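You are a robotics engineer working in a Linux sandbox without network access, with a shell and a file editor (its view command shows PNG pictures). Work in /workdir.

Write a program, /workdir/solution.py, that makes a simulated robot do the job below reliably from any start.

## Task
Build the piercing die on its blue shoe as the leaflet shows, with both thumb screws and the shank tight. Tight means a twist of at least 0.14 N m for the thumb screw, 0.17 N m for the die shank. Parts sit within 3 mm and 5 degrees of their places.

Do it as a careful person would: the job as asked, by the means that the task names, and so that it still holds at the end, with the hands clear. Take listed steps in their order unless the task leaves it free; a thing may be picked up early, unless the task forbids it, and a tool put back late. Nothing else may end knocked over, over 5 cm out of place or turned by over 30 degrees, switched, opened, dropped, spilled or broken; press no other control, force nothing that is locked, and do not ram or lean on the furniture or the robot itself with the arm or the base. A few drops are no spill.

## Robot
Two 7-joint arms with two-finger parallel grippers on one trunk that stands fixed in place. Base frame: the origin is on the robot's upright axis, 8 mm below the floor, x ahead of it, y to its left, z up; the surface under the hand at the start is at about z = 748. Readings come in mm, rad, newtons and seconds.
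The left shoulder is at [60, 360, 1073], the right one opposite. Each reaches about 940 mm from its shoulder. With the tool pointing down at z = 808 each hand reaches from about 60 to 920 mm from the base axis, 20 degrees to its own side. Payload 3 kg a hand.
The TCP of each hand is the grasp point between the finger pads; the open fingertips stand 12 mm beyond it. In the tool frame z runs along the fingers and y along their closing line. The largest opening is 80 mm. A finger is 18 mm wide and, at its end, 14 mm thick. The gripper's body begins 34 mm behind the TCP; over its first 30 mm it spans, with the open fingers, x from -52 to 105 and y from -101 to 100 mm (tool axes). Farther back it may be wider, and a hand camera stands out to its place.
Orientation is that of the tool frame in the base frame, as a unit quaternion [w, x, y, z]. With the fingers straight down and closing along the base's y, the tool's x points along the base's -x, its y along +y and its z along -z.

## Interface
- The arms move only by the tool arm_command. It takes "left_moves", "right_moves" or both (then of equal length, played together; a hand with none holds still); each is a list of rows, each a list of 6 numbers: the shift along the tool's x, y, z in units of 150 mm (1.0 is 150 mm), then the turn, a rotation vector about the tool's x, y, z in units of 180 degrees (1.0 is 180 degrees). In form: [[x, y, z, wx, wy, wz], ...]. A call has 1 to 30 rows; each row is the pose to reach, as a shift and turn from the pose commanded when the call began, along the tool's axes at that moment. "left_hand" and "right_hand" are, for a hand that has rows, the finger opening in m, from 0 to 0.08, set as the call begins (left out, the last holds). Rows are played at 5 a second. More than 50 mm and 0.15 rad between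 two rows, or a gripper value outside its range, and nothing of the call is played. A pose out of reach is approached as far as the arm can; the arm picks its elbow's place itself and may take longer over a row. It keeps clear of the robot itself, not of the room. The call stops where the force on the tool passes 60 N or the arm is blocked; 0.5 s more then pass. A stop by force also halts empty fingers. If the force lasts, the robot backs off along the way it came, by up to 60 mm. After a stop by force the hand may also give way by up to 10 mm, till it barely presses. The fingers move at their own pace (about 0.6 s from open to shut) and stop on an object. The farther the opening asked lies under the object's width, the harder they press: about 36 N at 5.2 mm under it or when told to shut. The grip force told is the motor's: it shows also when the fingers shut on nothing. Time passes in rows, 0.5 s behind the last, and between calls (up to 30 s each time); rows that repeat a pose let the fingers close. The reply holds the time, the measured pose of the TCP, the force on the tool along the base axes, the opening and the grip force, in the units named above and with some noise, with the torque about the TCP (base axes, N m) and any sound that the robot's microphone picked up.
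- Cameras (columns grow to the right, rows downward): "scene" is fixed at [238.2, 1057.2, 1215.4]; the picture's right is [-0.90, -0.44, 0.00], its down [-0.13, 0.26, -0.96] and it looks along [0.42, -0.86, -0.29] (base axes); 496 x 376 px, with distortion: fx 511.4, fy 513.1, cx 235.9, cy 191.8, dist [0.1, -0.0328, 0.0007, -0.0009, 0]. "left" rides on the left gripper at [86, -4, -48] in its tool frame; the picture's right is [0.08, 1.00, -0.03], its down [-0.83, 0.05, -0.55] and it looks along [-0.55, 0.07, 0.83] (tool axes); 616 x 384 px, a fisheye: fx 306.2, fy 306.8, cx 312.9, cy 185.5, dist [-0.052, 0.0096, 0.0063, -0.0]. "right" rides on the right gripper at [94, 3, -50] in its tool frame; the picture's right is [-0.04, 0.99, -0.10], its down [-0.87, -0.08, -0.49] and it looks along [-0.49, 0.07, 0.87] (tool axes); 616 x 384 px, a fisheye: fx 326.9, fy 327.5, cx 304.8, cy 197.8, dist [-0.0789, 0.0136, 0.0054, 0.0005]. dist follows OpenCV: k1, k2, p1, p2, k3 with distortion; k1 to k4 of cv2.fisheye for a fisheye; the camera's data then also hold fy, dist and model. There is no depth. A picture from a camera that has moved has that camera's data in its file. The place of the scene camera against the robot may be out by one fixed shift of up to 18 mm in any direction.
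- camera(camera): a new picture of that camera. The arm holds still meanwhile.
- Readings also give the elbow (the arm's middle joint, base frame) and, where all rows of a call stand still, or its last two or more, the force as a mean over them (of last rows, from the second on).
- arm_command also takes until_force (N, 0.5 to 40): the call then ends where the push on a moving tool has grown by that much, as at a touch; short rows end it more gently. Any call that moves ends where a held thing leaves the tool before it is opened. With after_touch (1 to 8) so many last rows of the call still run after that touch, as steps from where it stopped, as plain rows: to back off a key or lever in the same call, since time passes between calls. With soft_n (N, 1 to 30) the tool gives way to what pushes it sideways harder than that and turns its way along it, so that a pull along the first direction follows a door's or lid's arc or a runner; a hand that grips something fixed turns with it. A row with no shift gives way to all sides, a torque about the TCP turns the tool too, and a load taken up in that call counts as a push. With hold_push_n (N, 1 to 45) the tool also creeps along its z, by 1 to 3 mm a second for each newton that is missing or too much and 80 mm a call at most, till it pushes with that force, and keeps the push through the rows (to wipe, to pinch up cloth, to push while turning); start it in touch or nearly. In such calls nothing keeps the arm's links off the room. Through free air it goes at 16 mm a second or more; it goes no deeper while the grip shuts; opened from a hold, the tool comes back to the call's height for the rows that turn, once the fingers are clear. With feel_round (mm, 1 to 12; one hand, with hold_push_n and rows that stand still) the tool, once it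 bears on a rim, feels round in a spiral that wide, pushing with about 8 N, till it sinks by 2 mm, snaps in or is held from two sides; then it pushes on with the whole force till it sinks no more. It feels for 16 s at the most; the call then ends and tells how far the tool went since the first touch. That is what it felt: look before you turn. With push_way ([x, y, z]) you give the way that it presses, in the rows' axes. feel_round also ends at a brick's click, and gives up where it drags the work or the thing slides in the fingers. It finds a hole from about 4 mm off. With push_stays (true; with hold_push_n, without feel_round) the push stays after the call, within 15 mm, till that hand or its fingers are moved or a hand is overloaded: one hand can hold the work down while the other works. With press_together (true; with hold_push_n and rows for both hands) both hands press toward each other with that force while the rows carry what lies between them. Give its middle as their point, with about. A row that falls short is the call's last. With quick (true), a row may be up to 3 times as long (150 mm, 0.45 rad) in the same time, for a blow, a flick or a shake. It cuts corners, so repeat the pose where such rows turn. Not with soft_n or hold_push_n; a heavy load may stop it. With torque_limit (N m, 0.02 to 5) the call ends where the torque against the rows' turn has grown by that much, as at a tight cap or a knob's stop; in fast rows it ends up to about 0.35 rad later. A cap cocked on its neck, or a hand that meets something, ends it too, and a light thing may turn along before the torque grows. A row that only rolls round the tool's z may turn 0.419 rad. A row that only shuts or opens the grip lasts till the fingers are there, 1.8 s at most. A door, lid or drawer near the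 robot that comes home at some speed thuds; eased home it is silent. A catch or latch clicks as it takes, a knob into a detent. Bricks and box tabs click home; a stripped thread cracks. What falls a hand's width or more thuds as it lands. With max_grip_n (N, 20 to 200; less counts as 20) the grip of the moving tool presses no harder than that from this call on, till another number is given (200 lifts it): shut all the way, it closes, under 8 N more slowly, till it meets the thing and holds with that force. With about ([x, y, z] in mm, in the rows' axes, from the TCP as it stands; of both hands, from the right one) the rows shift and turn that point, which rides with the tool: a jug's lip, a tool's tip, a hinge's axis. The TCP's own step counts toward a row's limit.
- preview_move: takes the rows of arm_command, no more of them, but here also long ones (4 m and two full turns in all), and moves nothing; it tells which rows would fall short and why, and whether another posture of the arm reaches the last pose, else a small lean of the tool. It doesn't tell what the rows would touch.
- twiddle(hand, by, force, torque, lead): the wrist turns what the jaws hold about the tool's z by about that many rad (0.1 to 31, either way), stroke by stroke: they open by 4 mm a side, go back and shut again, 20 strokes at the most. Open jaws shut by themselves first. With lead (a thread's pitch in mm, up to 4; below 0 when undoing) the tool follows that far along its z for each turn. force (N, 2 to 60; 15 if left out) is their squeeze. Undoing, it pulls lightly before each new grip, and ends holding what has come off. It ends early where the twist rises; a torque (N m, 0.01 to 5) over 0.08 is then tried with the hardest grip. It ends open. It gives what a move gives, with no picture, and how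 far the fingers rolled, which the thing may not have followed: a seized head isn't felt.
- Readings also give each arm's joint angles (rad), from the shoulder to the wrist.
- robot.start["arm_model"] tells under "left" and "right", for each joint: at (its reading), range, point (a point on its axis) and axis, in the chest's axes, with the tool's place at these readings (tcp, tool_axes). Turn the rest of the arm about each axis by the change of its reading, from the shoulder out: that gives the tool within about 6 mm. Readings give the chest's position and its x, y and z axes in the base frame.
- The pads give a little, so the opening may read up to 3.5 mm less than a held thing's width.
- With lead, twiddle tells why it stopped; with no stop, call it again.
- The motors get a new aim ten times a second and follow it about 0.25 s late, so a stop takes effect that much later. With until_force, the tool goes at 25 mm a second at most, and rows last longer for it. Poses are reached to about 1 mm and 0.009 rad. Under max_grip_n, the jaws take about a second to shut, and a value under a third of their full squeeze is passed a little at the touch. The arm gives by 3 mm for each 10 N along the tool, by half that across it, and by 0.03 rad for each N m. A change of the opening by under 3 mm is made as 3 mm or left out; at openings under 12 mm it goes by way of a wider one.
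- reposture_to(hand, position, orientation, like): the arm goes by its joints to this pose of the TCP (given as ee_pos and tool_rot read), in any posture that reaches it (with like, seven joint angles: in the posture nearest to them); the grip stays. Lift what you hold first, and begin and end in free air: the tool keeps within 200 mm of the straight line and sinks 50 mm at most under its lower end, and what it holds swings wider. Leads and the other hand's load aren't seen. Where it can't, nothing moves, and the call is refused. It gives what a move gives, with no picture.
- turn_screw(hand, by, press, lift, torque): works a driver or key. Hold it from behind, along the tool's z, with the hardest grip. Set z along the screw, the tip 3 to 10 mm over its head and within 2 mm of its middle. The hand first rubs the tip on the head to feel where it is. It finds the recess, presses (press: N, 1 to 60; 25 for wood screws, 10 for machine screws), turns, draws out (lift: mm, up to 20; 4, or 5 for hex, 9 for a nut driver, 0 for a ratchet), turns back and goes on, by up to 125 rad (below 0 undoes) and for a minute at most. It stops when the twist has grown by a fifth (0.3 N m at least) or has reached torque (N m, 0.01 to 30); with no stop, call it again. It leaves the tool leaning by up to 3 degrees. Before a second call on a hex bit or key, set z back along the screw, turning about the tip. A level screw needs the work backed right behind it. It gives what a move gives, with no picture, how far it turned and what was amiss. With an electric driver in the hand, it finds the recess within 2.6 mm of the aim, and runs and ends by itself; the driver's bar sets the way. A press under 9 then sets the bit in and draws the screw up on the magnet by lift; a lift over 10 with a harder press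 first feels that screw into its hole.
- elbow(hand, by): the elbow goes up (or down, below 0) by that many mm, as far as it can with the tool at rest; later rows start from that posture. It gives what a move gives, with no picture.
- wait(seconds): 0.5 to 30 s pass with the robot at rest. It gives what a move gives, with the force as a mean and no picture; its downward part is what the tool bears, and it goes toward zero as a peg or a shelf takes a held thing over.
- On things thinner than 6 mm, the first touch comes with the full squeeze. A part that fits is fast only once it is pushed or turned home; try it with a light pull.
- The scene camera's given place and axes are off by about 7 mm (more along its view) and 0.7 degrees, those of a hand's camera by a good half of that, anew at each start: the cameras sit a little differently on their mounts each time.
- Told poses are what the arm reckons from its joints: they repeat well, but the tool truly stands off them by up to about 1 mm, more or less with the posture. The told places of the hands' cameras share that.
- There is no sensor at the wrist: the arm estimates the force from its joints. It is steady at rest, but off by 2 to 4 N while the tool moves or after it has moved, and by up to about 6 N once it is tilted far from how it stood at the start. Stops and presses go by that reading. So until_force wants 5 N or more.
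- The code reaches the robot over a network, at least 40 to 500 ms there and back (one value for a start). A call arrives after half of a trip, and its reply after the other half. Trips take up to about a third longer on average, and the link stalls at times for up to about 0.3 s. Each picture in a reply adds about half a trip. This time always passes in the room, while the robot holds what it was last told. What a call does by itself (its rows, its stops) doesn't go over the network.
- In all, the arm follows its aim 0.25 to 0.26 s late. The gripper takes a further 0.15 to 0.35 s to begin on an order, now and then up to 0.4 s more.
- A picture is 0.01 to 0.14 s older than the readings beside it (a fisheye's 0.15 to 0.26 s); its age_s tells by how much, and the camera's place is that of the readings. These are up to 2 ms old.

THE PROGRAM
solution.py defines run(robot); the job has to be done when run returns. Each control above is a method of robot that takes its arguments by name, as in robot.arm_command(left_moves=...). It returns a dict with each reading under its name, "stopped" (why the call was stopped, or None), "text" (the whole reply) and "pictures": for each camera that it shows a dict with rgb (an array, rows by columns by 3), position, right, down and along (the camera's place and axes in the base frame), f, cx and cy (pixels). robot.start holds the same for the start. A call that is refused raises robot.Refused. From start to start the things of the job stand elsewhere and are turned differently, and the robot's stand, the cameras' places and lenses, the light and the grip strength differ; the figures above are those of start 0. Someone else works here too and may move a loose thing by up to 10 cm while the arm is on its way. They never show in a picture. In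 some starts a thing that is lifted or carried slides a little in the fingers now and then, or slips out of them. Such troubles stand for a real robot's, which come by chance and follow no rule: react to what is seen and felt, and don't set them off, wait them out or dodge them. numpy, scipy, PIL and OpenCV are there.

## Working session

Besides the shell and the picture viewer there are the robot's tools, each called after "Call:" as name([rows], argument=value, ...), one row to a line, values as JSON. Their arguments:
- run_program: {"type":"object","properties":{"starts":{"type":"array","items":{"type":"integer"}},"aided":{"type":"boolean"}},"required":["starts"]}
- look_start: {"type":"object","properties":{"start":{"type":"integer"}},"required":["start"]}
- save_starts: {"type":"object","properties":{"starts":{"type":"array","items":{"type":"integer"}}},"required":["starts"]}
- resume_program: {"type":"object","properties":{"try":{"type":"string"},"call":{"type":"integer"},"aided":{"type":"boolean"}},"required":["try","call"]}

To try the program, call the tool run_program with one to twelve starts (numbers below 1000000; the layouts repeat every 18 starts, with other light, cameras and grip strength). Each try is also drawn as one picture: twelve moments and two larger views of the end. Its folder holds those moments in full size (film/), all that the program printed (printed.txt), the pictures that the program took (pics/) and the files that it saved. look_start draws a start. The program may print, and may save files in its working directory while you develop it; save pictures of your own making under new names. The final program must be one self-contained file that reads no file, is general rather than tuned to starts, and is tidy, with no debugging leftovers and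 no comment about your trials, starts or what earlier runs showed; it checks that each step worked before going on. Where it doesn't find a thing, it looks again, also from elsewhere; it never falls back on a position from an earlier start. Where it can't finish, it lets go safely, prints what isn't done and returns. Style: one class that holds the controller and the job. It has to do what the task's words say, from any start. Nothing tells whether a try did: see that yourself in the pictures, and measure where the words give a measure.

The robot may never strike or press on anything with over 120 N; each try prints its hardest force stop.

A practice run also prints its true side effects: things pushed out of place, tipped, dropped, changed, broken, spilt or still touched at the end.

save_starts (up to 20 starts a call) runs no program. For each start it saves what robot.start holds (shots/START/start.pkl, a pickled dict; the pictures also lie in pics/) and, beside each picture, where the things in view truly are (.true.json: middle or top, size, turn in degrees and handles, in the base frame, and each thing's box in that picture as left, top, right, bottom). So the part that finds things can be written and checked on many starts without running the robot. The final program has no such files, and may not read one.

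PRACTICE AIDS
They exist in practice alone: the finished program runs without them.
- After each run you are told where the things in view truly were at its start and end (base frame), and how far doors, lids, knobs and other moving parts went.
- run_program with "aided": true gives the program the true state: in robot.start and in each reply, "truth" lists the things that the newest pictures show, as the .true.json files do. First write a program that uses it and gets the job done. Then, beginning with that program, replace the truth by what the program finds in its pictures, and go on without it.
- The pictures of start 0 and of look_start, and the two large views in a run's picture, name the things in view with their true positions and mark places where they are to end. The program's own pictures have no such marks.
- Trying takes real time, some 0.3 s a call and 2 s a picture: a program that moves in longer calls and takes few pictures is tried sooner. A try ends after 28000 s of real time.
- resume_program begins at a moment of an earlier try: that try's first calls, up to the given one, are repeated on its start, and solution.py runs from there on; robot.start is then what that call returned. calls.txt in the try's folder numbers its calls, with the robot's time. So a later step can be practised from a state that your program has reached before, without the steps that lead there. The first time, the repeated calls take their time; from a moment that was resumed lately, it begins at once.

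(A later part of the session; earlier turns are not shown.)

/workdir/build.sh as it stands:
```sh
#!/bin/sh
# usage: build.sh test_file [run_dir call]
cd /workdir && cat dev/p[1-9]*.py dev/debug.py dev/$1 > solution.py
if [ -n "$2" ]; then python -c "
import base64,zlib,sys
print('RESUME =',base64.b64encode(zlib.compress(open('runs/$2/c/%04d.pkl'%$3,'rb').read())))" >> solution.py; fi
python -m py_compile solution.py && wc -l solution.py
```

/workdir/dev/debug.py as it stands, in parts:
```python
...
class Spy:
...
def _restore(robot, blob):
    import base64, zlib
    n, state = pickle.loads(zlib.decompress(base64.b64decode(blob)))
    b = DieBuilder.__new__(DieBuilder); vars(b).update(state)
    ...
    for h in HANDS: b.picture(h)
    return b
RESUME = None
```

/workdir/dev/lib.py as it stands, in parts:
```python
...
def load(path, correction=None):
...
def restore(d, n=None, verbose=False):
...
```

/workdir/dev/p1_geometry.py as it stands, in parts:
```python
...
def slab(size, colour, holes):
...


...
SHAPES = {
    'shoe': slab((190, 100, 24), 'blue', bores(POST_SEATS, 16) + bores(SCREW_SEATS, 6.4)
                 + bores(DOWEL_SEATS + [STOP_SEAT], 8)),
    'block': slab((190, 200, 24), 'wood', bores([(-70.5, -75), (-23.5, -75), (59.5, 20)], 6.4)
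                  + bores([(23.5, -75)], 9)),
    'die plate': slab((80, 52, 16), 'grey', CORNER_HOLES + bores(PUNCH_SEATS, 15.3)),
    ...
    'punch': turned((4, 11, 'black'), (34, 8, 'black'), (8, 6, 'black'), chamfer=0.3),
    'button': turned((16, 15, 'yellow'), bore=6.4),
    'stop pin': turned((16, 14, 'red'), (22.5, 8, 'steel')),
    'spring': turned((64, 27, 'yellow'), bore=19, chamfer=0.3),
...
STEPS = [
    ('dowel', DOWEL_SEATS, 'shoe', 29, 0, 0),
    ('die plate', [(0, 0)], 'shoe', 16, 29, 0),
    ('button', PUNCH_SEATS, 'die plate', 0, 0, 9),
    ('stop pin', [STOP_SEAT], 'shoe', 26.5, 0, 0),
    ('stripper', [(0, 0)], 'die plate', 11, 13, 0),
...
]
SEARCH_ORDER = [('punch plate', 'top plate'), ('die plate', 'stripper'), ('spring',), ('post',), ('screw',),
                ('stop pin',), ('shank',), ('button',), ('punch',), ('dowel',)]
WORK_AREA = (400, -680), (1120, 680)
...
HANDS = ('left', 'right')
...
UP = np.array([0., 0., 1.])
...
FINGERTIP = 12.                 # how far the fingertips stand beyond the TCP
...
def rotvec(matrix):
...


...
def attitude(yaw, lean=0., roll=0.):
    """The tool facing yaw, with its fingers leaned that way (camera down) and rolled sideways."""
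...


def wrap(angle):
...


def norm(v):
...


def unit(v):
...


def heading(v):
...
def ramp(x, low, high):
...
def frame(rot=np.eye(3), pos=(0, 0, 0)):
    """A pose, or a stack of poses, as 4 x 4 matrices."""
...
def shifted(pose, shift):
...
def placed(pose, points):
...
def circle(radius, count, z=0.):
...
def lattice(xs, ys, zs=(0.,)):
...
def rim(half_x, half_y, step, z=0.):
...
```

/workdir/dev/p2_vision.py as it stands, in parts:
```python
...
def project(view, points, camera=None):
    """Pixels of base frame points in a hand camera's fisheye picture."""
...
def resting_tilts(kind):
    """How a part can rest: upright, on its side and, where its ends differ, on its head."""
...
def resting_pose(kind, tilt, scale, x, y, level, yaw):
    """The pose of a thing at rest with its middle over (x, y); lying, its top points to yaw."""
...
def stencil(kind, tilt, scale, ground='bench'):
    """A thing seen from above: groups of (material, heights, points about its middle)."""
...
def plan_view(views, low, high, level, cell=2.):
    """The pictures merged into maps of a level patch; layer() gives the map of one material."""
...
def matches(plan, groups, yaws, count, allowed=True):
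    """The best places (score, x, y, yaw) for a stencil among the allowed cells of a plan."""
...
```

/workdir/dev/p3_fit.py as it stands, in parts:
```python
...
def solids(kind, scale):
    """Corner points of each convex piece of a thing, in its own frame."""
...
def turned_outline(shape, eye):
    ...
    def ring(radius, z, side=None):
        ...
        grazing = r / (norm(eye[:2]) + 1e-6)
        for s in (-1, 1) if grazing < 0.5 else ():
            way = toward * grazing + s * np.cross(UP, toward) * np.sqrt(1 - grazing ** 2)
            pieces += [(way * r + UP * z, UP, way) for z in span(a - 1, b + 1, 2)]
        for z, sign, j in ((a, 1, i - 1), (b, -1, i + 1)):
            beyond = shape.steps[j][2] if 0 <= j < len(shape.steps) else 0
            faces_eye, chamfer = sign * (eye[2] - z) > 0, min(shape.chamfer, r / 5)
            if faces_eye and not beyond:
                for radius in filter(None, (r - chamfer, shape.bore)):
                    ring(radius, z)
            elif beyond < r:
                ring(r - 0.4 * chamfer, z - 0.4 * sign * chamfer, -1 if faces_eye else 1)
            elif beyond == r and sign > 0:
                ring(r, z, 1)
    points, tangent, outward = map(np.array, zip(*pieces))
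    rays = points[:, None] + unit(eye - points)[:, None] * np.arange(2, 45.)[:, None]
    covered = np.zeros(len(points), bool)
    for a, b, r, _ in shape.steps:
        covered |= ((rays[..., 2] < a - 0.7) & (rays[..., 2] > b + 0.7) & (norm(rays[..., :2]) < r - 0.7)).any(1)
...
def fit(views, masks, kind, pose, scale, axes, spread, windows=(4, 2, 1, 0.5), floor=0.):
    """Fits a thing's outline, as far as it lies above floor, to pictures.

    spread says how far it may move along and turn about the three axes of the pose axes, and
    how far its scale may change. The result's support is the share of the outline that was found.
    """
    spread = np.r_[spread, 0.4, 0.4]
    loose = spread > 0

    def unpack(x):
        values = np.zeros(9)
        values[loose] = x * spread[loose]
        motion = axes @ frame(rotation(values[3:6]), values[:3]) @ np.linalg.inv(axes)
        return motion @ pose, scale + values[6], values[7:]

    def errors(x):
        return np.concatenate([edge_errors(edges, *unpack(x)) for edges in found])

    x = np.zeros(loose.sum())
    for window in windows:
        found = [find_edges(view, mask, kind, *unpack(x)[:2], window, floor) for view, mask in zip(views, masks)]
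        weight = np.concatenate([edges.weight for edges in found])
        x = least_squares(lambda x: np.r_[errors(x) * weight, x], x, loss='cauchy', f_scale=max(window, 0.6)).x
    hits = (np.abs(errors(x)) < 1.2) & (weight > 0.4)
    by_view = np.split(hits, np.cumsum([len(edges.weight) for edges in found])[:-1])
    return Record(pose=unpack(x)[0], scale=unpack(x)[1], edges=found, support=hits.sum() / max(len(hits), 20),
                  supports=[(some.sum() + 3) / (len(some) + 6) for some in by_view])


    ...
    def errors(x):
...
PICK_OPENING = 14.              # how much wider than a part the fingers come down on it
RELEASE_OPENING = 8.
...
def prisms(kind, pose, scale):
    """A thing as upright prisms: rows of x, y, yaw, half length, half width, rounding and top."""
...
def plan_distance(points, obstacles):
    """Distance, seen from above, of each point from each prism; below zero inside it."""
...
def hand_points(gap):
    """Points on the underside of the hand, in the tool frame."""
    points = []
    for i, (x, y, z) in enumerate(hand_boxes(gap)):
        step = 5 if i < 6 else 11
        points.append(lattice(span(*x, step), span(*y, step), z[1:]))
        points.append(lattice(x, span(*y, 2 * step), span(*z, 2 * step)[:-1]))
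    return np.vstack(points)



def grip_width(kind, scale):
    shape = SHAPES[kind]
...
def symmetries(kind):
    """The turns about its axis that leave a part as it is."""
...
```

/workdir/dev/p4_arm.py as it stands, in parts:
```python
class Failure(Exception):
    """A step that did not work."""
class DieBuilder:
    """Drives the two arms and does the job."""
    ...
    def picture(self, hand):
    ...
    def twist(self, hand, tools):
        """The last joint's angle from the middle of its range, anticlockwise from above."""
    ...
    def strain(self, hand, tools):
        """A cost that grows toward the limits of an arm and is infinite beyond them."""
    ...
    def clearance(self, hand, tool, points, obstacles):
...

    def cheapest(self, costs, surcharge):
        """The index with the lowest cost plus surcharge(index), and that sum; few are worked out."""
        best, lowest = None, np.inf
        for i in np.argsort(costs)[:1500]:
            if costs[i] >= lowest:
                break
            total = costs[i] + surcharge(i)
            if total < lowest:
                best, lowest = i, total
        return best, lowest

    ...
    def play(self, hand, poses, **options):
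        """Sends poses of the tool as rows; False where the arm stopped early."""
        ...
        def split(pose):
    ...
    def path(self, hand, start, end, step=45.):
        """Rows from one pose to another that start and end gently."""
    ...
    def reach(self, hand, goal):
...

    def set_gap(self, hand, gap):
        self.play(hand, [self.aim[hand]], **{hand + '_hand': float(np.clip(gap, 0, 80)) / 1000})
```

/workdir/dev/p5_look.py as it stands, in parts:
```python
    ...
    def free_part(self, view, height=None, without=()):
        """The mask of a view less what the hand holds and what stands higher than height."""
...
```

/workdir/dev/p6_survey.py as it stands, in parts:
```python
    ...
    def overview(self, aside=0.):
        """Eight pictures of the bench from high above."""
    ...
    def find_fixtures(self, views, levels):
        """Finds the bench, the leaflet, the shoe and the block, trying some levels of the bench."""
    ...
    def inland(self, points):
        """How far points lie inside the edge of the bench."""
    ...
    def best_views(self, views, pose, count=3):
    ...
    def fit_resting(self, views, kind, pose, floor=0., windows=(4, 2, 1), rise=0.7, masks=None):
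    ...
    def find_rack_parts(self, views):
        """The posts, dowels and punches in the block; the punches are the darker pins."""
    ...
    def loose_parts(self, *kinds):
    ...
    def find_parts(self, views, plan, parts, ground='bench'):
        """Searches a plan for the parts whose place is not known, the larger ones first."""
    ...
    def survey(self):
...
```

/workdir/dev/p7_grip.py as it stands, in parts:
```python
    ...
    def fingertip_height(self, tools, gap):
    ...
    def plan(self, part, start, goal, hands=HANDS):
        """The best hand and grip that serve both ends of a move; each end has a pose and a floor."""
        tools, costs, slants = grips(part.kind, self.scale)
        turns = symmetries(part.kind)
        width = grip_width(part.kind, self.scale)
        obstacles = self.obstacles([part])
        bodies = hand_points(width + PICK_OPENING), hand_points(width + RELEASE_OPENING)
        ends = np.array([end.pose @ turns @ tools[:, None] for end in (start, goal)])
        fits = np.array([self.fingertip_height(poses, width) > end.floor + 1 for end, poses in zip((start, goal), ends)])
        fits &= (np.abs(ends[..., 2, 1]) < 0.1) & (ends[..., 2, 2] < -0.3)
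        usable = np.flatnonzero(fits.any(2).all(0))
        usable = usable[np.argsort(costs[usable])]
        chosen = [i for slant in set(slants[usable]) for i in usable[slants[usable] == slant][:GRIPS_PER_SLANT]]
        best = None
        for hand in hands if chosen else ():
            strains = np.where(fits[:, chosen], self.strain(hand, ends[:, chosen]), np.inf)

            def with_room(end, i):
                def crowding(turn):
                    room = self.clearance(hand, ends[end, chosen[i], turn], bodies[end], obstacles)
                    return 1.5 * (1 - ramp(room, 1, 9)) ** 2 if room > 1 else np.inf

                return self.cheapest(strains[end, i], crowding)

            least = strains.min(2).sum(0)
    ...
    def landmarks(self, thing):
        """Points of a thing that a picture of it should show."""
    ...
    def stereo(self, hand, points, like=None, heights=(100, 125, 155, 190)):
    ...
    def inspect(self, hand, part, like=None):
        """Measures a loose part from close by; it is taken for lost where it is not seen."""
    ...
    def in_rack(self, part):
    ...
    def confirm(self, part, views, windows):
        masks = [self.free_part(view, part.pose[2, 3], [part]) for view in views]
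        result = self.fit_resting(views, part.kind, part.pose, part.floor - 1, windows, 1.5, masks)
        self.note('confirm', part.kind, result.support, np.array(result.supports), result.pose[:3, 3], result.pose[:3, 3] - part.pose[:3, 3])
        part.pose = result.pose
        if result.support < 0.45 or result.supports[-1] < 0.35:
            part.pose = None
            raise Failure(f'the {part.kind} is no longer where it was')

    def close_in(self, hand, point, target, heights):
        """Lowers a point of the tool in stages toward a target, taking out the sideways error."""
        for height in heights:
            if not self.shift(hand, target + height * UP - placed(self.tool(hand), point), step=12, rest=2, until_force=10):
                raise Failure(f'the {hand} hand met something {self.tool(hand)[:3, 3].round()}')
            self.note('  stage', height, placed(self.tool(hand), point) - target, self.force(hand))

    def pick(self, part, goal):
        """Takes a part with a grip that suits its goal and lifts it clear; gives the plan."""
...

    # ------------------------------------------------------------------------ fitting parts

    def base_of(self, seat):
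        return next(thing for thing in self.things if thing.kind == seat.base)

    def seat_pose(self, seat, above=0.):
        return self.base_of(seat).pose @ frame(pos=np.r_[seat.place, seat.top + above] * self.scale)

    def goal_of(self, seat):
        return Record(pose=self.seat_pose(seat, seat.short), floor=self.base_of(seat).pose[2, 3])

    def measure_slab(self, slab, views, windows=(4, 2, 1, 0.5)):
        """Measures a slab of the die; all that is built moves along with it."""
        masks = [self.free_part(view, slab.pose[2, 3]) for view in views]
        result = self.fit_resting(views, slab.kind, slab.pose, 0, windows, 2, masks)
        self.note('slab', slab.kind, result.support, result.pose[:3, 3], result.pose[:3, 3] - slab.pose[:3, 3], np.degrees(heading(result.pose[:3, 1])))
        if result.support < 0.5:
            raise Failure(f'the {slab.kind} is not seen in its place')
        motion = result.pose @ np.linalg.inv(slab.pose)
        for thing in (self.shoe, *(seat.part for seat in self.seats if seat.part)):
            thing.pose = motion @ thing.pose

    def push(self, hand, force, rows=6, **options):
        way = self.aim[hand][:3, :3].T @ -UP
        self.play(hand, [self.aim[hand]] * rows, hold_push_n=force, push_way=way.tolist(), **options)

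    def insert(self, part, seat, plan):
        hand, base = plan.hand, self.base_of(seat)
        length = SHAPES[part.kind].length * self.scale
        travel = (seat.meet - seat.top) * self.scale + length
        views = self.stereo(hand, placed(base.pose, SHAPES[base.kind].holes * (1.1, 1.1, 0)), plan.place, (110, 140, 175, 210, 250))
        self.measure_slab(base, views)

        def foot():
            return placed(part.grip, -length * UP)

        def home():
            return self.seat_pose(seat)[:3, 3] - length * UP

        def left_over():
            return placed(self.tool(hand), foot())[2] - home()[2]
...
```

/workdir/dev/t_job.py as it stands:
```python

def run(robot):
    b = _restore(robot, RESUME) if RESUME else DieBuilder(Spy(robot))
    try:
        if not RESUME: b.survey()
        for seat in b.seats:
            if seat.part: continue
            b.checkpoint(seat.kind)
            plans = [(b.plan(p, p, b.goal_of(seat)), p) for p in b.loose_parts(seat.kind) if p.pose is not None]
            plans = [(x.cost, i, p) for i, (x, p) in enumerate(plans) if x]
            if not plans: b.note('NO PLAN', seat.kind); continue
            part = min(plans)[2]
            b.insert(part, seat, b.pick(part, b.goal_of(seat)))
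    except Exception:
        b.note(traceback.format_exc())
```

View /workdir/tmp/a.png

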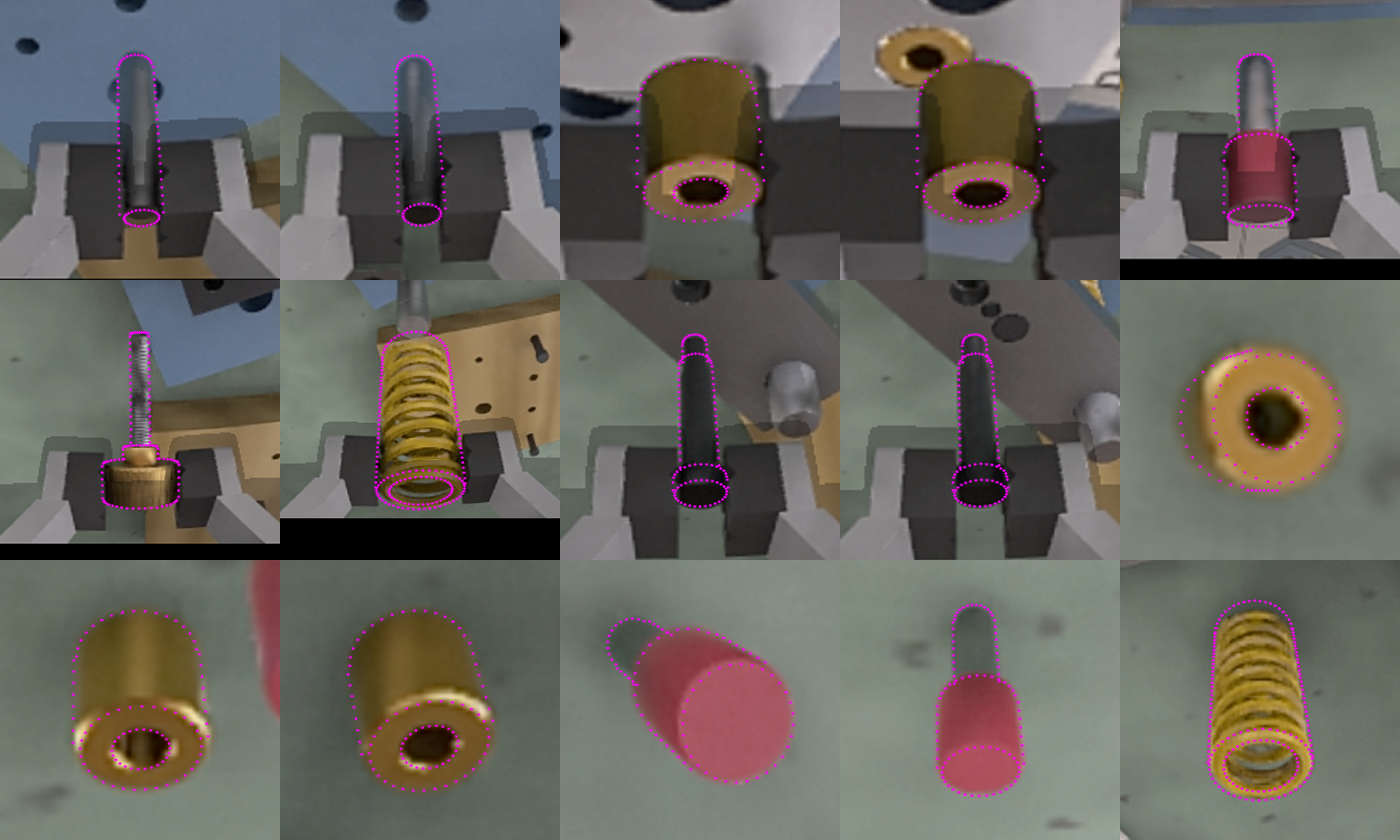

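```bash
cd /workdir; grep -h "hold_push_n': [13][50]" runs/016_start181/trace.txt | head -2 | cut -c150-520; python - <<'E'
def sub(p,a,b):
    s=open(p).read(); assert s.count(a)==1,(p,a,s.count(a)); open(p,'w').write(s.replace(a,b))
sub('dev/p1_geometry.py',"(22.5, 8, 'steel')","(22, 8, 'steel')")
sub('dev/p1_geometry.py',"'shoe', 26.5, 0, 0)","'shoe', 26, 0, 0)")
sub('dev/p1_geometry.py',"(16, 15, 'yellow'), bore=6.4","(16, 15, 'yellow'), bore=6")
sub('dev/p1_geometry.py',"SEARCH_ORDER =","""TIGHT = {'screw': 0.21, 'shank': 0.25}     # N m, safely over what the job asks
THREAD_PITCH = 1.
SEARCH_ORDER =""")
sub('dev/p3_fit.py',"""                for radius in filter(None, (r - chamfer, shape.bore)):
                    ring(radius, z)
""","""                ring(r - chamfer, z, 1)
                ring(r - 0.1 * chamfer, z - 0.7 * sign * chamfer, -1)
                if shape.bore:
                    ring(shape.bore, z)
""")
sub('dev/p3_fit.py',"""    x = np.zeros(loose.sum())
    for window in windows:""","""    def misfit(x, softness):
        \"\"\"Stray edges count for little, and all those of one picture for no more than 16.\"\"\"
        error = errors(x) * weight / softness
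        trust = softness * np.sqrt(16 * len(views) / max(len(error), 20))
        return np.r_[trust * np.sign(error) * np.sqrt(np.log1p(error ** 2)), x]

    x = np.zeros(loose.sum())
    for window in windows:""")
sub('dev/p3_fit.py',"x = least_squares(lambda x: np.r_[errors(x) * weight, x], x, loss='cauchy', f_scale=max(window, 0.6)).x","x = least_squares(misfit, x, args=[max(window, 0.6)], ftol=1e-4).x")
sub('dev/p3_fit.py',"    return np.vstack(points)\n\n\n\n","    return np.vstack(points)\n\n\n")
sub('dev/p4_arm.py',"""    def cheapest(self""","""    def crowding(self, hand, tool, points, obstacles):
        room = self.clearance(hand, tool, points, obstacles)
        return 1.5 * (1 - ramp(room, 1, 9)) ** 2 if room > 1 else np.inf

    def choose_pose(self, hands, tools, gap, costs=0.):
        \"\"\"The hand and the one of some poses that is the easiest to reach and has room.\"\"\"
        obstacles, body, options = self.obstacles(), hand_points(gap), []
        for hand in hands:
            turn = np.abs(self.twist(hand, tools) - self.twist(hand, self.aim[hand]))
            effort = costs + self.strain(hand, tools) + 0.05 * turn + 0.4 * (hand in self.parked)
            i, cost = self.cheapest(effort, lambda i: self.crowding(hand, tools[i], body, obstacles))
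            options.append((cost, hand, i))
        _, hand, i = min(options)
        if i is None:
            raise Failure(f'no hand gets to {tools[0, :3, 3].round()}')
        return hand, tools[i]

    def cheapest(self""")
sub('dev/p4_arm.py',"""    def set_gap(self, hand, gap):""","""    def settle(self, hand, point, target, tolerance=0.6):
        \"\"\"Brings a point of the tool gently to a target, with nudges that take out the arm's scatter.\"\"\"
        for gain in (1, 0.7, 0.6, 0.6, 0.5, 0.5, 0.5, 0.5):
            error = target - placed(self.tool(hand), point)
            self.note('  stage', -error, self.force(hand))
            if norm(error[:2]) < tolerance and abs(error[2]) < 0.6:
                break
            if not self.shift(hand, gain * error, step=12, rest=1, until_force=10):
                return False
        return True

    def press_way(self, hand, inward=0.):
        \"\"\"Downward in the tool's axes. A loaded arm creeps outward, so a firm push is aimed inward.\"\"\"
        toward = unit((self.shoulder[hand] - self.aim[hand][:3, 3]) * (1, 1, 0))
        return (self.aim[hand][:3, :3].T @ unit(inward * toward - UP)).tolist()

    def sink(self, hand, depth):
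        \"\"\"Lets the tool creep straight down by about depth, or until it bears lightly.\"\"\"
        rows = min(int(depth / 3) + 4, 30)
        self.play(hand, [self.aim[hand]] * rows, hold_push_n=8, push_way=self.press_way(hand))

    def press(self, hand, force, **options):
        way = self.press_way(hand, 0 if options else 0.15)
        self.play(hand, [self.aim[hand]] * 7, hold_push_n=force, push_way=way, **options)

    def set_gap(self, hand, gap):""")
s=open('dev/p7_grip.py').read()
head=s[:s.index("    def close_in")]
head=head.replace("(ends[..., 2, 2] < -0.3)","(ends[..., 2, 2] < -0.58)")
head=head.replace("""                def crowding(turn):
                    room = self.clearance(hand, ends[end, chosen[i], turn], bodies[end], obstacles)
                    return 1.5 * (1 - ramp(room, 1, 9)) ** 2 if room > 1 else np.inf

                return self.cheapest(strains[end, i], crowding)
""","""                poses = ends[end, chosen[i]]
                return self.cheapest(strains[end, i], lambda j: self.crowding(hand, poses[j], bodies[end], obstacles))
""").replace("part.floor - 1, windows, 1.5, masks)","part.floor - 1, windows, masks=masks)")
open('dev/p7_grip.py','w').write(head+'''    def pick(self, part, goal, plan):
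        """Takes a part with a grip that suits its goal and lifts it clear; gives the final plan."""
        hand, width = plan.hand, grip_width(part.kind, self.scale)
        views = self.inspect(hand, part, plan.pick)
        plan = self.plan(part, part, goal, [hand])
        if plan is None:
            raise Failure(f'no grip serves the {part.kind} as it lies')
        part.grip = np.linalg.inv(plan.pick) @ part.pose
        self.note('plan', part.kind, hand, plan.cost, part.grip[:3, 3], plan.pick[:3, 2], plan.place[:3, 2])
        rise = self.landmarks(part)[:, 2].max() - self.fingertip_height(plan.pick, width)
        self.reach(hand, shifted(plan.pick, (rise + 25) * UP))
        self.confirm(part, views + [self.picture(hand)], (1.5, 0.7, 0.4))
        self.set_gap(hand, width + PICK_OPENING)
        for height, tolerance in ((rise + 3, 1), (0, 0.6)):
            self.settle(hand, part.grip[:3, 3], part.pose[:3, 3] + height * UP, tolerance)
            if placed(self.tool(hand), part.grip[:3, 3])[2] > part.pose[2, 3] + height + 1.5:
                raise Failure(f'the fingers met something over the {part.kind}')
        part.grip[[0, 2], 3] = (np.linalg.inv(self.tool(hand)) @ part.pose)[[0, 2], 3]
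        self.set_gap(hand, 0)
        self.note('grip', self.gap(hand), width, part.grip[:3, 3], self.force(hand))
        if not width - 4 < self.gap(hand) < width + 1:
            self.set_gap(hand, width + PICK_OPENING)
            raise Failure(f'the fingers did not get the {part.kind}')
        self.held[hand] = part
        self.shift(hand, 35 * UP, step=8)
        return plan

    def release(self, hand, width):
        self.held[hand] = None
        self.set_gap(hand, width + RELEASE_OPENING)
        self.withdraw(hand)

    def withdraw(self, hand):
        self.shift(hand, 45 * UP, step=15)
        self.set_gap(hand, 80)

    def measure_grip(self, hand, view):
        """Corrects how the held part sits in the fingers by a picture."""
        part = self.held[hand]
        result = fit([view], [np.ones_like(view.free)], part.kind, view.tool @ part.grip, self.scale, view.tool,
                     (0.3, 0.3, 0.5, 0.003, 0.005, 0.005, 0), (1.5, 0.7, 0.4))
        grip = np.linalg.inv(view.tool) @ result.pose
        foot = -UP * SHAPES[part.kind].length * self.scale
        self.note('in hand', part.kind, result.support, len(result.edges[0].points), grip[:3, 3] - part.grip[:3, 3], np.degrees(rotvec(grip[:3, :3] @ part.grip[:3, :3].T)), 'foot', placed(grip, foot) - placed(part.grip, foot))
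        return grip
''')
open('dev/p8_room.py','w').write('''
    # ------------------------------------------------------------------------ making room

    def free_spots(self, part, keep_clear=()):
        """A few places on the bench that have room for a part, the handiest first."""
        grid = lattice(np.arange(440, 820, 15), np.arange(-630, 631, 15), [self.level])
        corners = placed(part.pose, np.vstack(solids(part.kind, self.scale)))[:, :2]
        obstacles = np.array([*self.obstacles([part]), *keep_clear])
        apart = plan_distance(grid, obstacles)
        room = np.minimum(apart.min(1), self.inland(grid) - 20) - norm(corners - corners.mean(0)).max()
        to_tall = apart[:, obstacles[:, 6] > self.level + 45].min(1)
        strains = [np.minimum(self.strain(hand, frame(attitude(0), grid)), 3) for hand in HANDS]
        nearer = min(HANDS, key=lambda hand: norm(self.shoulder[hand] - part.pose[:3, 3]))
        costs = (2 * (1 - ramp(room, 10, 50)) + 1 - ramp(to_tall, 40, 140) + strains[HANDS.index(nearer)]
                 + norm(grid - part.pose[:3, 3]) / 400)
        spots = []
        for extra in (0, sum(strains)) * 2:
            i = np.argmin(np.where(room > 10, costs + extra, np.inf))
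            spots.append(grid[i])
            room[norm(grid - grid[i]) < 70] = 0
        return spots

    def stopover(self, part, goal, keep_clear=()):
        """The best place to put a part down on its way to a goal, with the plan that takes it there."""
        tilt = min(resting_tilts(part.kind), key=lambda tilt: abs(np.cos(tilt) - part.pose[2, 2]))
        tilts = [0] if not SHAPES[part.kind].round else [0, np.pi / 2] if tilt < 2 else [np.pi / 2]
        if part.kind in ('screw', 'shank', 'punch', 'dowel', 'post'):
            tilts = [np.pi / 2]
        best = None
        for (x, y, _), tilt in product(self.free_spots(part, keep_clear), tilts):
            yaws = range(0, 360, 45) if tilt else [0] if SHAPES[part.kind].round else range(0, 180, 60)
            for yaw in np.radians(yaws):
                spot = Record(pose=resting_pose(part.kind, tilt, self.scale, x, y, self.level, yaw), floor=self.level)
                there = self.plan(part, part, spot)
                onward = there and self.plan(part, spot, goal or spot)
                if onward and (best is None or there.cost + onward.cost < best.cost - 0.2):
                    best = Record(spot=spot, plan=there, cost=there.cost + onward.cost, onward=onward.cost)
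        return best

    def set_down(self, part, spot, plan):
        hand = plan.hand
        above = spot.pose[:3, 3] + 15 * UP - placed(plan.place, part.grip[:3, 3])
        self.reach(hand, shifted(plan.place, above))
        self.shift(hand, -19 * UP, step=2, until_force=6)
        part.pose, part.floor = spot.pose, spot.floor
        self.note('set down', part.kind, spot.pose[:3, 3], placed(self.tool(hand), part.grip[:3, 3]) - spot.pose[:3, 3])
        self.release(hand, grip_width(part.kind, self.scale))

    def relay(self, part, stopover):
        self.set_down(part, stopover.spot, self.pick(part, stopover.spot, stopover.plan))

    def locate(self, hand, slab):
        """Finds a slab on the bench anew, near where it was."""
        old = slab.pose
        for heights in ((140, 175, 210), (240, 280)):
            views = self.stereo(hand, self.landmarks(slab), heights=heights)
            plan = plan_view(views, old[:2, 3] - 230, old[:2, 3] + 230, self.level)
            yaws = heading(old[:3, 0]) + np.radians(np.arange(-60, 61, 2))
            for _, x, y, yaw in matches(plan, stencil(slab.kind, 0, self.scale), yaws, 2):
                pose = resting_pose(slab.kind, 0, self.scale, x, y, self.level, yaw)
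                result = self.fit_resting(views, slab.kind, pose, windows=(6, 4, 2, 1))
                self.note('locate', slab.kind, result.support, result.pose[:3, 3] - old[:3, 3], np.degrees(wrap(heading(result.pose[:3, 0]) - heading(old[:3, 0]))))
                if result.support > 0.5:
                    self.carry_along(slab, result.pose)
                    return
        raise Failure(f'the {slab.kind} is not found')

    def carry_along(self, slab, pose):
        """Gives a slab a new pose; what is joined to it moves with it."""
        die = [self.shoe, *(seat.part for seat in self.seats if seat.part)]
        rack = [self.block, *(part for part in self.loose_parts() if part.pose is not None and self.in_rack(part))]
        motion = pose @ np.linalg.inv(slab.pose)
        for thing in next(group for group in (die, rack, [slab]) if any(slab is thing for thing in group)):
            thing.pose = motion @ thing.pose

    def drag(self, slab, target):
        """Slides a slab to a target with the fingertips pressed on its top."""
        length, width = SHAPES[slab.kind].size[:2] * self.scale
        gap, force = max(width - 40, 0), 28
        options = lattice(np.linspace(-0.5, 0.5, 5) * (length - width), np.radians(np.arange(0, 360, 10)),
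                          np.radians(np.arange(-45, 46, 5)))
        rots = np.array([attitude(yaw, lean) for _, yaw, lean in options])
        tips = np.c_[-9 * np.sign(rots[:, 2, 0].round(6)), np.zeros(len(rots)), np.full(len(rots), FINGERTIP)]

        def touch_pose():
            spots = placed(slab.pose, options * (1, 0, 0) + 8 * UP)
            tools = frame(rots, spots - np.einsum('nij,nj->ni', rots, tips))
            return self.choose_pose(HANDS, tools, gap, np.abs(options) @ (0.012, 0, 1.5))

        self.locate(touch_pose()[0], slab)
        for _ in range(10):
            start = slab.pose[:3, 3]
            way = (target - start) * (1, 1, 0)
            if norm(way) < 6:
                return
            way *= min(1, 70 / norm(way))
            hand, tool = touch_pose()
            self.note('drag', hand, tool[:3, 3], tool[:3, 2], way, force)
            self.reach(hand, shifted(tool, 12 * UP))
            self.set_gap(hand, gap)
            self.shift(hand, -25 * UP, step=3, until_force=8)
            rows = [self.aim[hand]] * 5 + self.path(hand, self.aim[hand], shifted(self.aim[hand], way), 4)
            self.play(hand, rows, hold_push_n=force, push_way=self.press_way(hand, 0.15))
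            self.withdraw(hand)
            self.locate(hand, slab)
            if norm(slab.pose[:2, 3] - start[:2]) < 0.7 * norm(way):
                force = min(force + 9, 45)
        raise Failure(f'the {slab.kind} does not slide')

    def remoteness(self, points):
        """For each hand, a cost of working at points; it grows with the lean that they call for."""
        distance = np.array([norm(points[..., :2] - self.shoulder[hand][:2]) for hand in HANDS])
        return (np.maximum(distance - 755, 0) / 35) ** 2

    def choose_site(self):
        """The shift of the shoe that brings the work within reach with the least ado."""
        shifts = lattice(np.arange(-240, 41, 10), np.arange(-200, 201, 10))
        outline = placed(self.shoe.pose, rim(*SHAPES['shoe'].size[:2] * self.scale / 2, 20))
        swept = (outline + np.linspace(0.1, 1, 10)[:, None, None, None] * shifts[:, None]).transpose(1, 0, 2, 3)

        def is_near(thing, margin):
            rows = prisms(thing.kind, thing.pose, self.scale)[:4]
            return plan_distance(swept, rows).min((1, 2, 3)) < min(margin, plan_distance(outline, rows).min() - 3)

        costs = norm(shifts) / 40 + 100 * (is_near(self.block, 20) | is_near(self.leaflet, 60))
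        costs += 100 * (self.inland(swept).min((1, 2)) < 30)
        for part in self.loose_parts():
            places = [(*seat.place, 0) for seat in self.seats if seat.kind == part.kind]
            seats = placed(self.shoe.pose, np.array(places) * self.scale) + shifts[:, None]
            at_seats, at_part = self.remoteness(seats), self.remoteness(part.pose[:3, 3])
            at_part = np.where(at_part > 7, 100, at_part)[:, None] * (at_part > at_part.min())[:, None]
            direct = (at_seats.max(2) * (1 if SHAPES[part.kind].round else 3) + at_part).min(0)
            costs += np.minimum(direct, 15 if self.in_rack(part) else 4) + 2.5 * is_near(part, 18)
            costs += 100 * (at_seats.min(0).max(1) > 0.6) * (part.kind not in ('post', 'spring'))
            if part.kind == 'screw':
                for post in self.loose_parts('post'):
                    costs += 10 * (1 - ramp(norm((seats - post.pose[:3, 3])[..., :2]).min(1), 120, 140))
        best = costs.argmin()
        self.note('site', shifts[best], costs[best], self.shoe.pose[:3, 3] + shifts[best])
        return shifts[best], [part for part in self.loose_parts() if is_near(part, 18)[best]]

    def bring_shoe_near(self):
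        """Clears a way for the shoe and slides it to where the hands can work on it."""
        shift, in_the_way = self.choose_site()
        lane = [row[:5] + (20, row[6]) for share in np.linspace(0, 1, 6)
                for row in prisms('shoe', shifted(self.shoe.pose, share * shift), self.scale)]
        for part in sorted(in_the_way, key=lambda part: -part.pose[2, 3]):
            stopover = self.stopover(part, None, lane)
            if stopover is None:
                raise Failure(f'the {part.kind} cannot be put aside')
            self.relay(part, stopover)
        if norm(shift):
            self.drag(self.shoe, self.shoe.pose[:3, 3] + shift)
''')
open('dev/p9_job.py','w').write('''
    # ------------------------------------------------------------------------ fitting parts

    def base_of(self, seat):
        return next(thing for thing in self.things if thing.kind == seat.base)

    def seat_pose(self, seat, above=0.):
        return self.base_of(seat).pose @ frame(pos=np.r_[seat.place, seat.top + above] * self.scale)

    def goal_of(self, seat):
        return Record(pose=self.seat_pose(seat, seat.short), floor=self.base_of(seat).pose[2, 3])

    def view_slab(self, hand, slab, like):
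        holes = placed(slab.pose, SHAPES[slab.kind].holes * (1.1, 1.1, 0))
        views = self.stereo(hand, holes, like, (110, 140, 175, 210, 250))
        self.measure_slab(slab, views)
        return views

    def measure_slab(self, slab, views, windows=(4, 2, 1, 0.5)):
        """Measures a slab of the die; all that is built moves along with it."""
        masks = [self.free_part(view, slab.pose[2, 3]) for view in views]
        sag = self.level + SHAPES['shoe'].length * self.scale - self.shoe.pose[2, 3]
        result = self.fit_resting(views, slab.kind, shifted(slab.pose, sag * UP), 0, windows, masks=masks)
        self.note('slab', slab.kind, result.support, result.pose[:3, 3], result.pose[:3, 3] - slab.pose[:3, 3], np.degrees(heading(result.pose[:3, 1])))
        if result.support < 0.5:
            raise Failure(f'the {slab.kind} is not seen in its place')
        self.carry_along(slab, result.pose)

    def insert(self, part, seat, plan):
        """Puts the held part into or over its seat and lets go of it."""
        hand, base = plan.hand, self.base_of(seat)
        length = SHAPES[part.kind].length * self.scale
        entry = (seat.meet - seat.top) * self.scale + length
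        views = self.view_slab(hand, base, plan.place)

        def foot():
            return placed(part.grip, -length * UP)

        def home():
            return self.seat_pose(seat)[:3, 3] - length * UP

        def left_over():
            return placed(self.tool(hand), foot())[2] - home()[2]

        self.reach(hand, shifted(plan.place, home() + (entry + 20) * UP - placed(plan.place, foot())))
        view = self.picture(hand)
        self.measure_slab(base, views + [view], (2, 1, 0.5))
        self.measure_grip(hand, view)
        for offset in np.vstack([np.zeros(3), circle(1.1, 6), circle(2.2, 10)]):
            self.settle(hand, foot(), home() + offset + (entry + 3) * UP, 0.4 if offset.any() else 0.2)
            self.sink(hand, min(entry, 70))
            self.note('touch', part.kind, 'left', left_over(), 'of', entry, placed(self.tool(hand), foot()) - home(), self.force(hand))
            if left_over() < entry - 2.5:
                break
            self.shift(hand, 3 * UP)
        else:
            raise Failure(f'the {part.kind} does not find its seat')
        if left_over() > seat.short + 1.5:
            self.sink(hand, left_over())
            self.note('sank', left_over(), placed(self.tool(hand), foot()) - home(), self.force(hand))
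        if left_over() > seat.short + 1.5:
            self.press(hand, 16, feel_round=1.5)
            self.note('felt', left_over(), placed(self.tool(hand), foot()) - home(), self.force(hand))
        proud = left_over()
        part.seat, seat.part, part.pose = seat, part, self.seat_pose(seat)
        self.release(hand, grip_width(part.kind, self.scale))
        if part.kind in TIGHT:
            self.tighten(seat)
        elif proud > 1.5 and part.kind != 'spring':
            self.press_home(seat)
        self.check_seat(seat)

    def upright_pose(self, point, gap):
        tools = frame(np.array([attitude(yaw) for yaw in np.radians(np.arange(0, 360, 10))]), point)
        return self.choose_pose(HANDS, tools, gap)

    def press_home(self, seat):
        """Presses a part down with the closed fingertips and feels that it sits at its height."""
        tip, top = FINGERTIP * UP, self.seat_pose(seat)[:3, 3]
        hand, tool = self.upright_pose(top + (FINGERTIP + 3) * UP, 0)
        self.reach(hand, shifted(tool, 25 * UP))
        self.set_gap(hand, 0)
        self.sink(hand, 28)
        for force in (15, 30, 45):
            self.press(hand, force)
            proud = placed(self.tool(hand), tip)[2] - top[2]
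            self.note('pressed', force, proud, self.force(hand))
            if proud < 1.5:
                break
        self.withdraw(hand)
        if proud > 2.5:
            raise Failure(f'the {seat.kind} stands {proud:.0f} mm proud')

    def tighten(self, seat):
        part, base = seat.part, self.base_of(seat)
        width = grip_width(part.kind, self.scale)
        depth = 2 if part.kind == 'screw' else -3
        hand, tool = self.upright_pose(part.pose[:3, 3] + depth * UP, width + 10)
        self.view_slab(hand, base, tool)
        self.reach(hand, frame(tool[:3, :3], part.pose[:3, 3] + 35 * UP))
        self.picture(hand)
        self.set_gap(hand, width + 10)
        self.settle(hand, np.zeros(3), part.pose[:3, 3] + (depth + 2) * UP, 0.3)
        for _ in range(4):
            self.reading = self.robot.twiddle(hand=hand, by=15, force=15, torque=TIGHT[part.kind], lead=THREAD_PITCH)
            self.aim[hand] = self.tool(hand)
            self.note('tw', self.tool(hand)[:3, 3] - part.pose[:3, 3], heading(-self.tool(hand)[:3, 0]) - heading(-tool[:3, 0]), self.reading['stopped'], [l for l in self.reading['text'].split('\\n') if l.split(':')[0] not in self.robot.start])
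            self.picture(hand)
            self.note([(t['name'], t['foot_top_z'][1] - part.pose[2, 3], t['yaw']) for t in self.robot.truth or [] if part.kind in t['name']])
            if self.reading['stopped']:
                break
        self.release(hand, width + 2)

    def check_seat(self, seat):
        part = seat.part
        view = self.picture(next(hand for hand in HANDS if hand not in self.parked))
        mask = self.free_part(view, part.pose[2, 3], [part])
        result = self.fit_resting([view], part.kind, part.pose, self.base_of(seat).pose[2, 3] - 1, (3, 1.5, 0.7), masks=[mask])
        self.note('SEATED', part.kind, result.support, result.pose[:3, 3] - part.pose[:3, 3], [(t['name'], round(t['foot_top_z'][1] - part.pose[2, 3], 1)) for t in self.robot.truth or [] if norm(np.array(t['centre'][:2]) - part.pose[:2, 3]) < 4 and part.kind in t['name']])

    # ------------------------------------------------------------------------ the job

    def fill(self, seat):
        """Brings the handiest part of the right kind to a seat, by way of the bench if need be."""
        goal = self.goal_of(seat)
        for relays in range(3):
            options = [(self.plan(part, part, goal), part) for part in self.loose_parts(seat.kind)]
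            plan, part = min(options, key=lambda option: option[0].cost if option[0] else np.inf)
            stopover = None
            if plan is None or (plan.cost > 3.5 and not relays and not self.in_rack(part)):
                stopover = self.stopover(part, goal)
                self.note('relay?', part.kind, plan and plan.cost, stopover and (stopover.cost, stopover.onward))
            if stopover and (plan is None or stopover.onward < plan.cost - 1):
                self.relay(part, stopover)
            elif plan:
                return self.insert(part, seat, self.pick(part, goal, plan))
            else:
                break
        raise Failure(f'no grip brings the {seat.kind} to its seat')

    def find_lost(self):
        """Searches for the parts whose place is not known."""
        for aside in (0, 70, -70):
            if all(part.pose is not None for part in self.parts):
                return
            views = self.overview(aside)
            self.find_parts(views, plan_view(views, *WORK_AREA, self.level), self.parts)
''')
open('dev/t_job.py','w').write('''
def run(robot):
    b = _restore(robot, RESUME) if RESUME else DieBuilder(Spy(robot))
    def attempt(step, *a):
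        for i in range(3):
            try:
                b.find_lost()
                return step(*a)
            except Failure as e:
                b.note('FAILURE', e)
                if any(b.held.values()) or (a and a[0].part): raise
                for h in HANDS:
                    if h not in b.parked: b.picture(h); b.withdraw(h); b.picture(h)
        raise Failure('gave up')
    try:
        if not RESUME:
            r = robot.preview_move(left_moves=[[-0.5,0,0,0,0,0],[-3,0,1,0,0,0]]); b.note({k: v for k, v in r.items()})
            r = robot.preview_move(left_moves=[[-0.5,0,0,0,0,0]]); b.note({k: v for k, v in r.items()})
            b.survey()
        b.checkpoint('survey')
        attempt(b.bring_shoe_near)
        for seat in b.seats[:LAST]:
            if seat.part: continue
            b.checkpoint(seat.kind)
            attempt(b.fill, seat)
    except Exception:
        b.note(traceback.format_exc())
LAST = 9
''')
E
./build.sh t_job.py
cat > tmp/t9.py <<'E'
exec(open('/workdir/dev/lib.py').read())
import time
for d in sys.argv[1:]:
    files = sorted(glob.glob(d + '/v/*.pkl'))
    st = pickle.load(open(files[-1], 'rb'))[1]
    vs=[load(f, st['correction']) for f in files[:8]]
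    b=restore('runs/016_start181'); 
    b.seats = [Record(kind=kind, place=place, base=base, top=top, meet=meet, short=short, part=None) for kind, places, base, top, meet, short in STEPS for place in places]
    for t in b.things: t.pose=None
    b.correction,b.scale,b.level=st['correction'],st['scale'],st['level']
    b.find_fixtures(vs,[b.level]); 
    if b.shoe.pose[0,1]<0: b.shoe.pose=b.shoe.pose@symmetries('shoe')[1]
    b.find_rack_parts(vs); b.find_parts(vs, plan_view(vs,*WORK_AREA,b.level), b.parts)
    miss=[p.kind for p in b.parts if p.pose is None]
    os.makedirs(d+'/c',exist_ok=True); pickle.dump((0,{k:x for k,x in vars(b).items() if k not in('latest','note')}),open(d+'/c/0000.pkl','wb'))
    if miss: print(d,'MISSING',miss); continue
    t=time.time(); s,w=b.choose_site(); print(d, b.shoe.pose[:2,3], s[:2], [p.kind for p in w], round(time.time()-t,1),flush=True)
E
python tmp/t9.py runs/012_*
```

```text
17.5, 783.8] F[-8.3, -2.1, 13.5] M[-0.09, -0.03, 0.15] gap 6.3 60.6 q7 -0.99 
-217.4, 780.1] F[-15.4, -4.1, 28.4] M[-0.17, 0.13, 0.08] gap 6.3 60.1 q7 -0.988 
1602 solution.py
runs/012_start180 [827.5  -5. ] [-120.   50.] ['stop pin', 'screw', 'screw'] 0.7
runs/012_start181 [ 715. -245.] [0. 0.] [] 0.7
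runs/012_start182 MISSING ['shank']
runs/012_start183 [ 797.5 -155. ] [-120.  120.] ['button', 'screw', 'spring', 'shank'] 0.6
runs/012_start185 [847.5 -15. ] [-150.    0.] ['button', 'button', 'top plate'] 0.7
runs/012_start186 MISSING ['shank']
runs/012_start187 MISSING ['screw']
runs/012_start188 [810. 105.] [-110. -100.] ['punch plate'] 0.6
runs/012_start189 MISSING ['shank']
```

```bash
cd /workdir; cat > tmp/t10.py <<'E'
exec(open('/workdir/dev/lib.py').read())
ims=[]
for d in sys.argv[1:]:
    b=restore(d); vs=[load(f,b.correction) for f in sorted(glob.glob(d + '/v/*.pkl'))[:8]]
    c=[]; b.note=lambda *a: c.append(a) if a[0]=='cand' else None
    b.find_parts(vs, plan_view(vs,*WORK_AREA,b.level), b.parts)
    for a in sorted(c,key=lambda a:-a[3]*(a[2]==2)-a[-1])[:3]:
        print(d[-3:],a[1:3],np.array(a[3:]))
    a=max(c,key=lambda a:a[3]*(a[2]==2)+a[-1]); P=frame(pos=(a[5],a[6],b.level+10))
    for v in b.best_views(vs,P,2):
        p=project(v,P[:3,3]); M=np.array([[3,0,120-3*p[0]],[0,3,120-3*p[1]]])
        ims.append(cv2.warpAffine((v.rgb*(0.6+0.4*v.free[...,None])).astype('uint8'),M,(240,240),flags=cv2.INTER_CUBIC))
cv2.imwrite('tmp/a.png',np.vstack([np.hstack(ims[::2]),np.hstack(ims[1::2])])[...,::-1])
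E
python tmp/t10.py runs/012_start18[2679]
```

```text
182 ('shank', 2) [   0.23    0.35  886.   -544.      0.98    0.07]
182 ('shank', 2) [   0.24    0.33 1046.   -512.      0.98    0.06]
182 ('shank', 0) [   0.96    0.36  646.   -572.      0.76    0.11]
186 ('shank', 2) [  0.23   0.5  520.   422.     0.86   0.16]
186 ('shank', 2) [   0.22    0.27  756.   -550.      0.82    0.01]
186 ('shank', 0) [   0.8     0.31  716.   -520.      0.91    0.07]
187 ('screw', 2) [  0.19   0.58 566.   286.     0.95   0.22]
187 ('screw', 2) [  0.13   0.73 892.   256.     0.66   0.19]
187 ('screw', 0) [   0.28    0.42  582.   -126.      0.74    0.12]
189 ('shank', 2) [   0.2     0.28  950.   -612.      0.94    0.02]
189 ('shank', 2) [   0.2     0.26  894.   -620.      0.93    0.  ]
189 ('shank', 0) [   0.95    0.41  560.   -602.      0.81    0.17]
```

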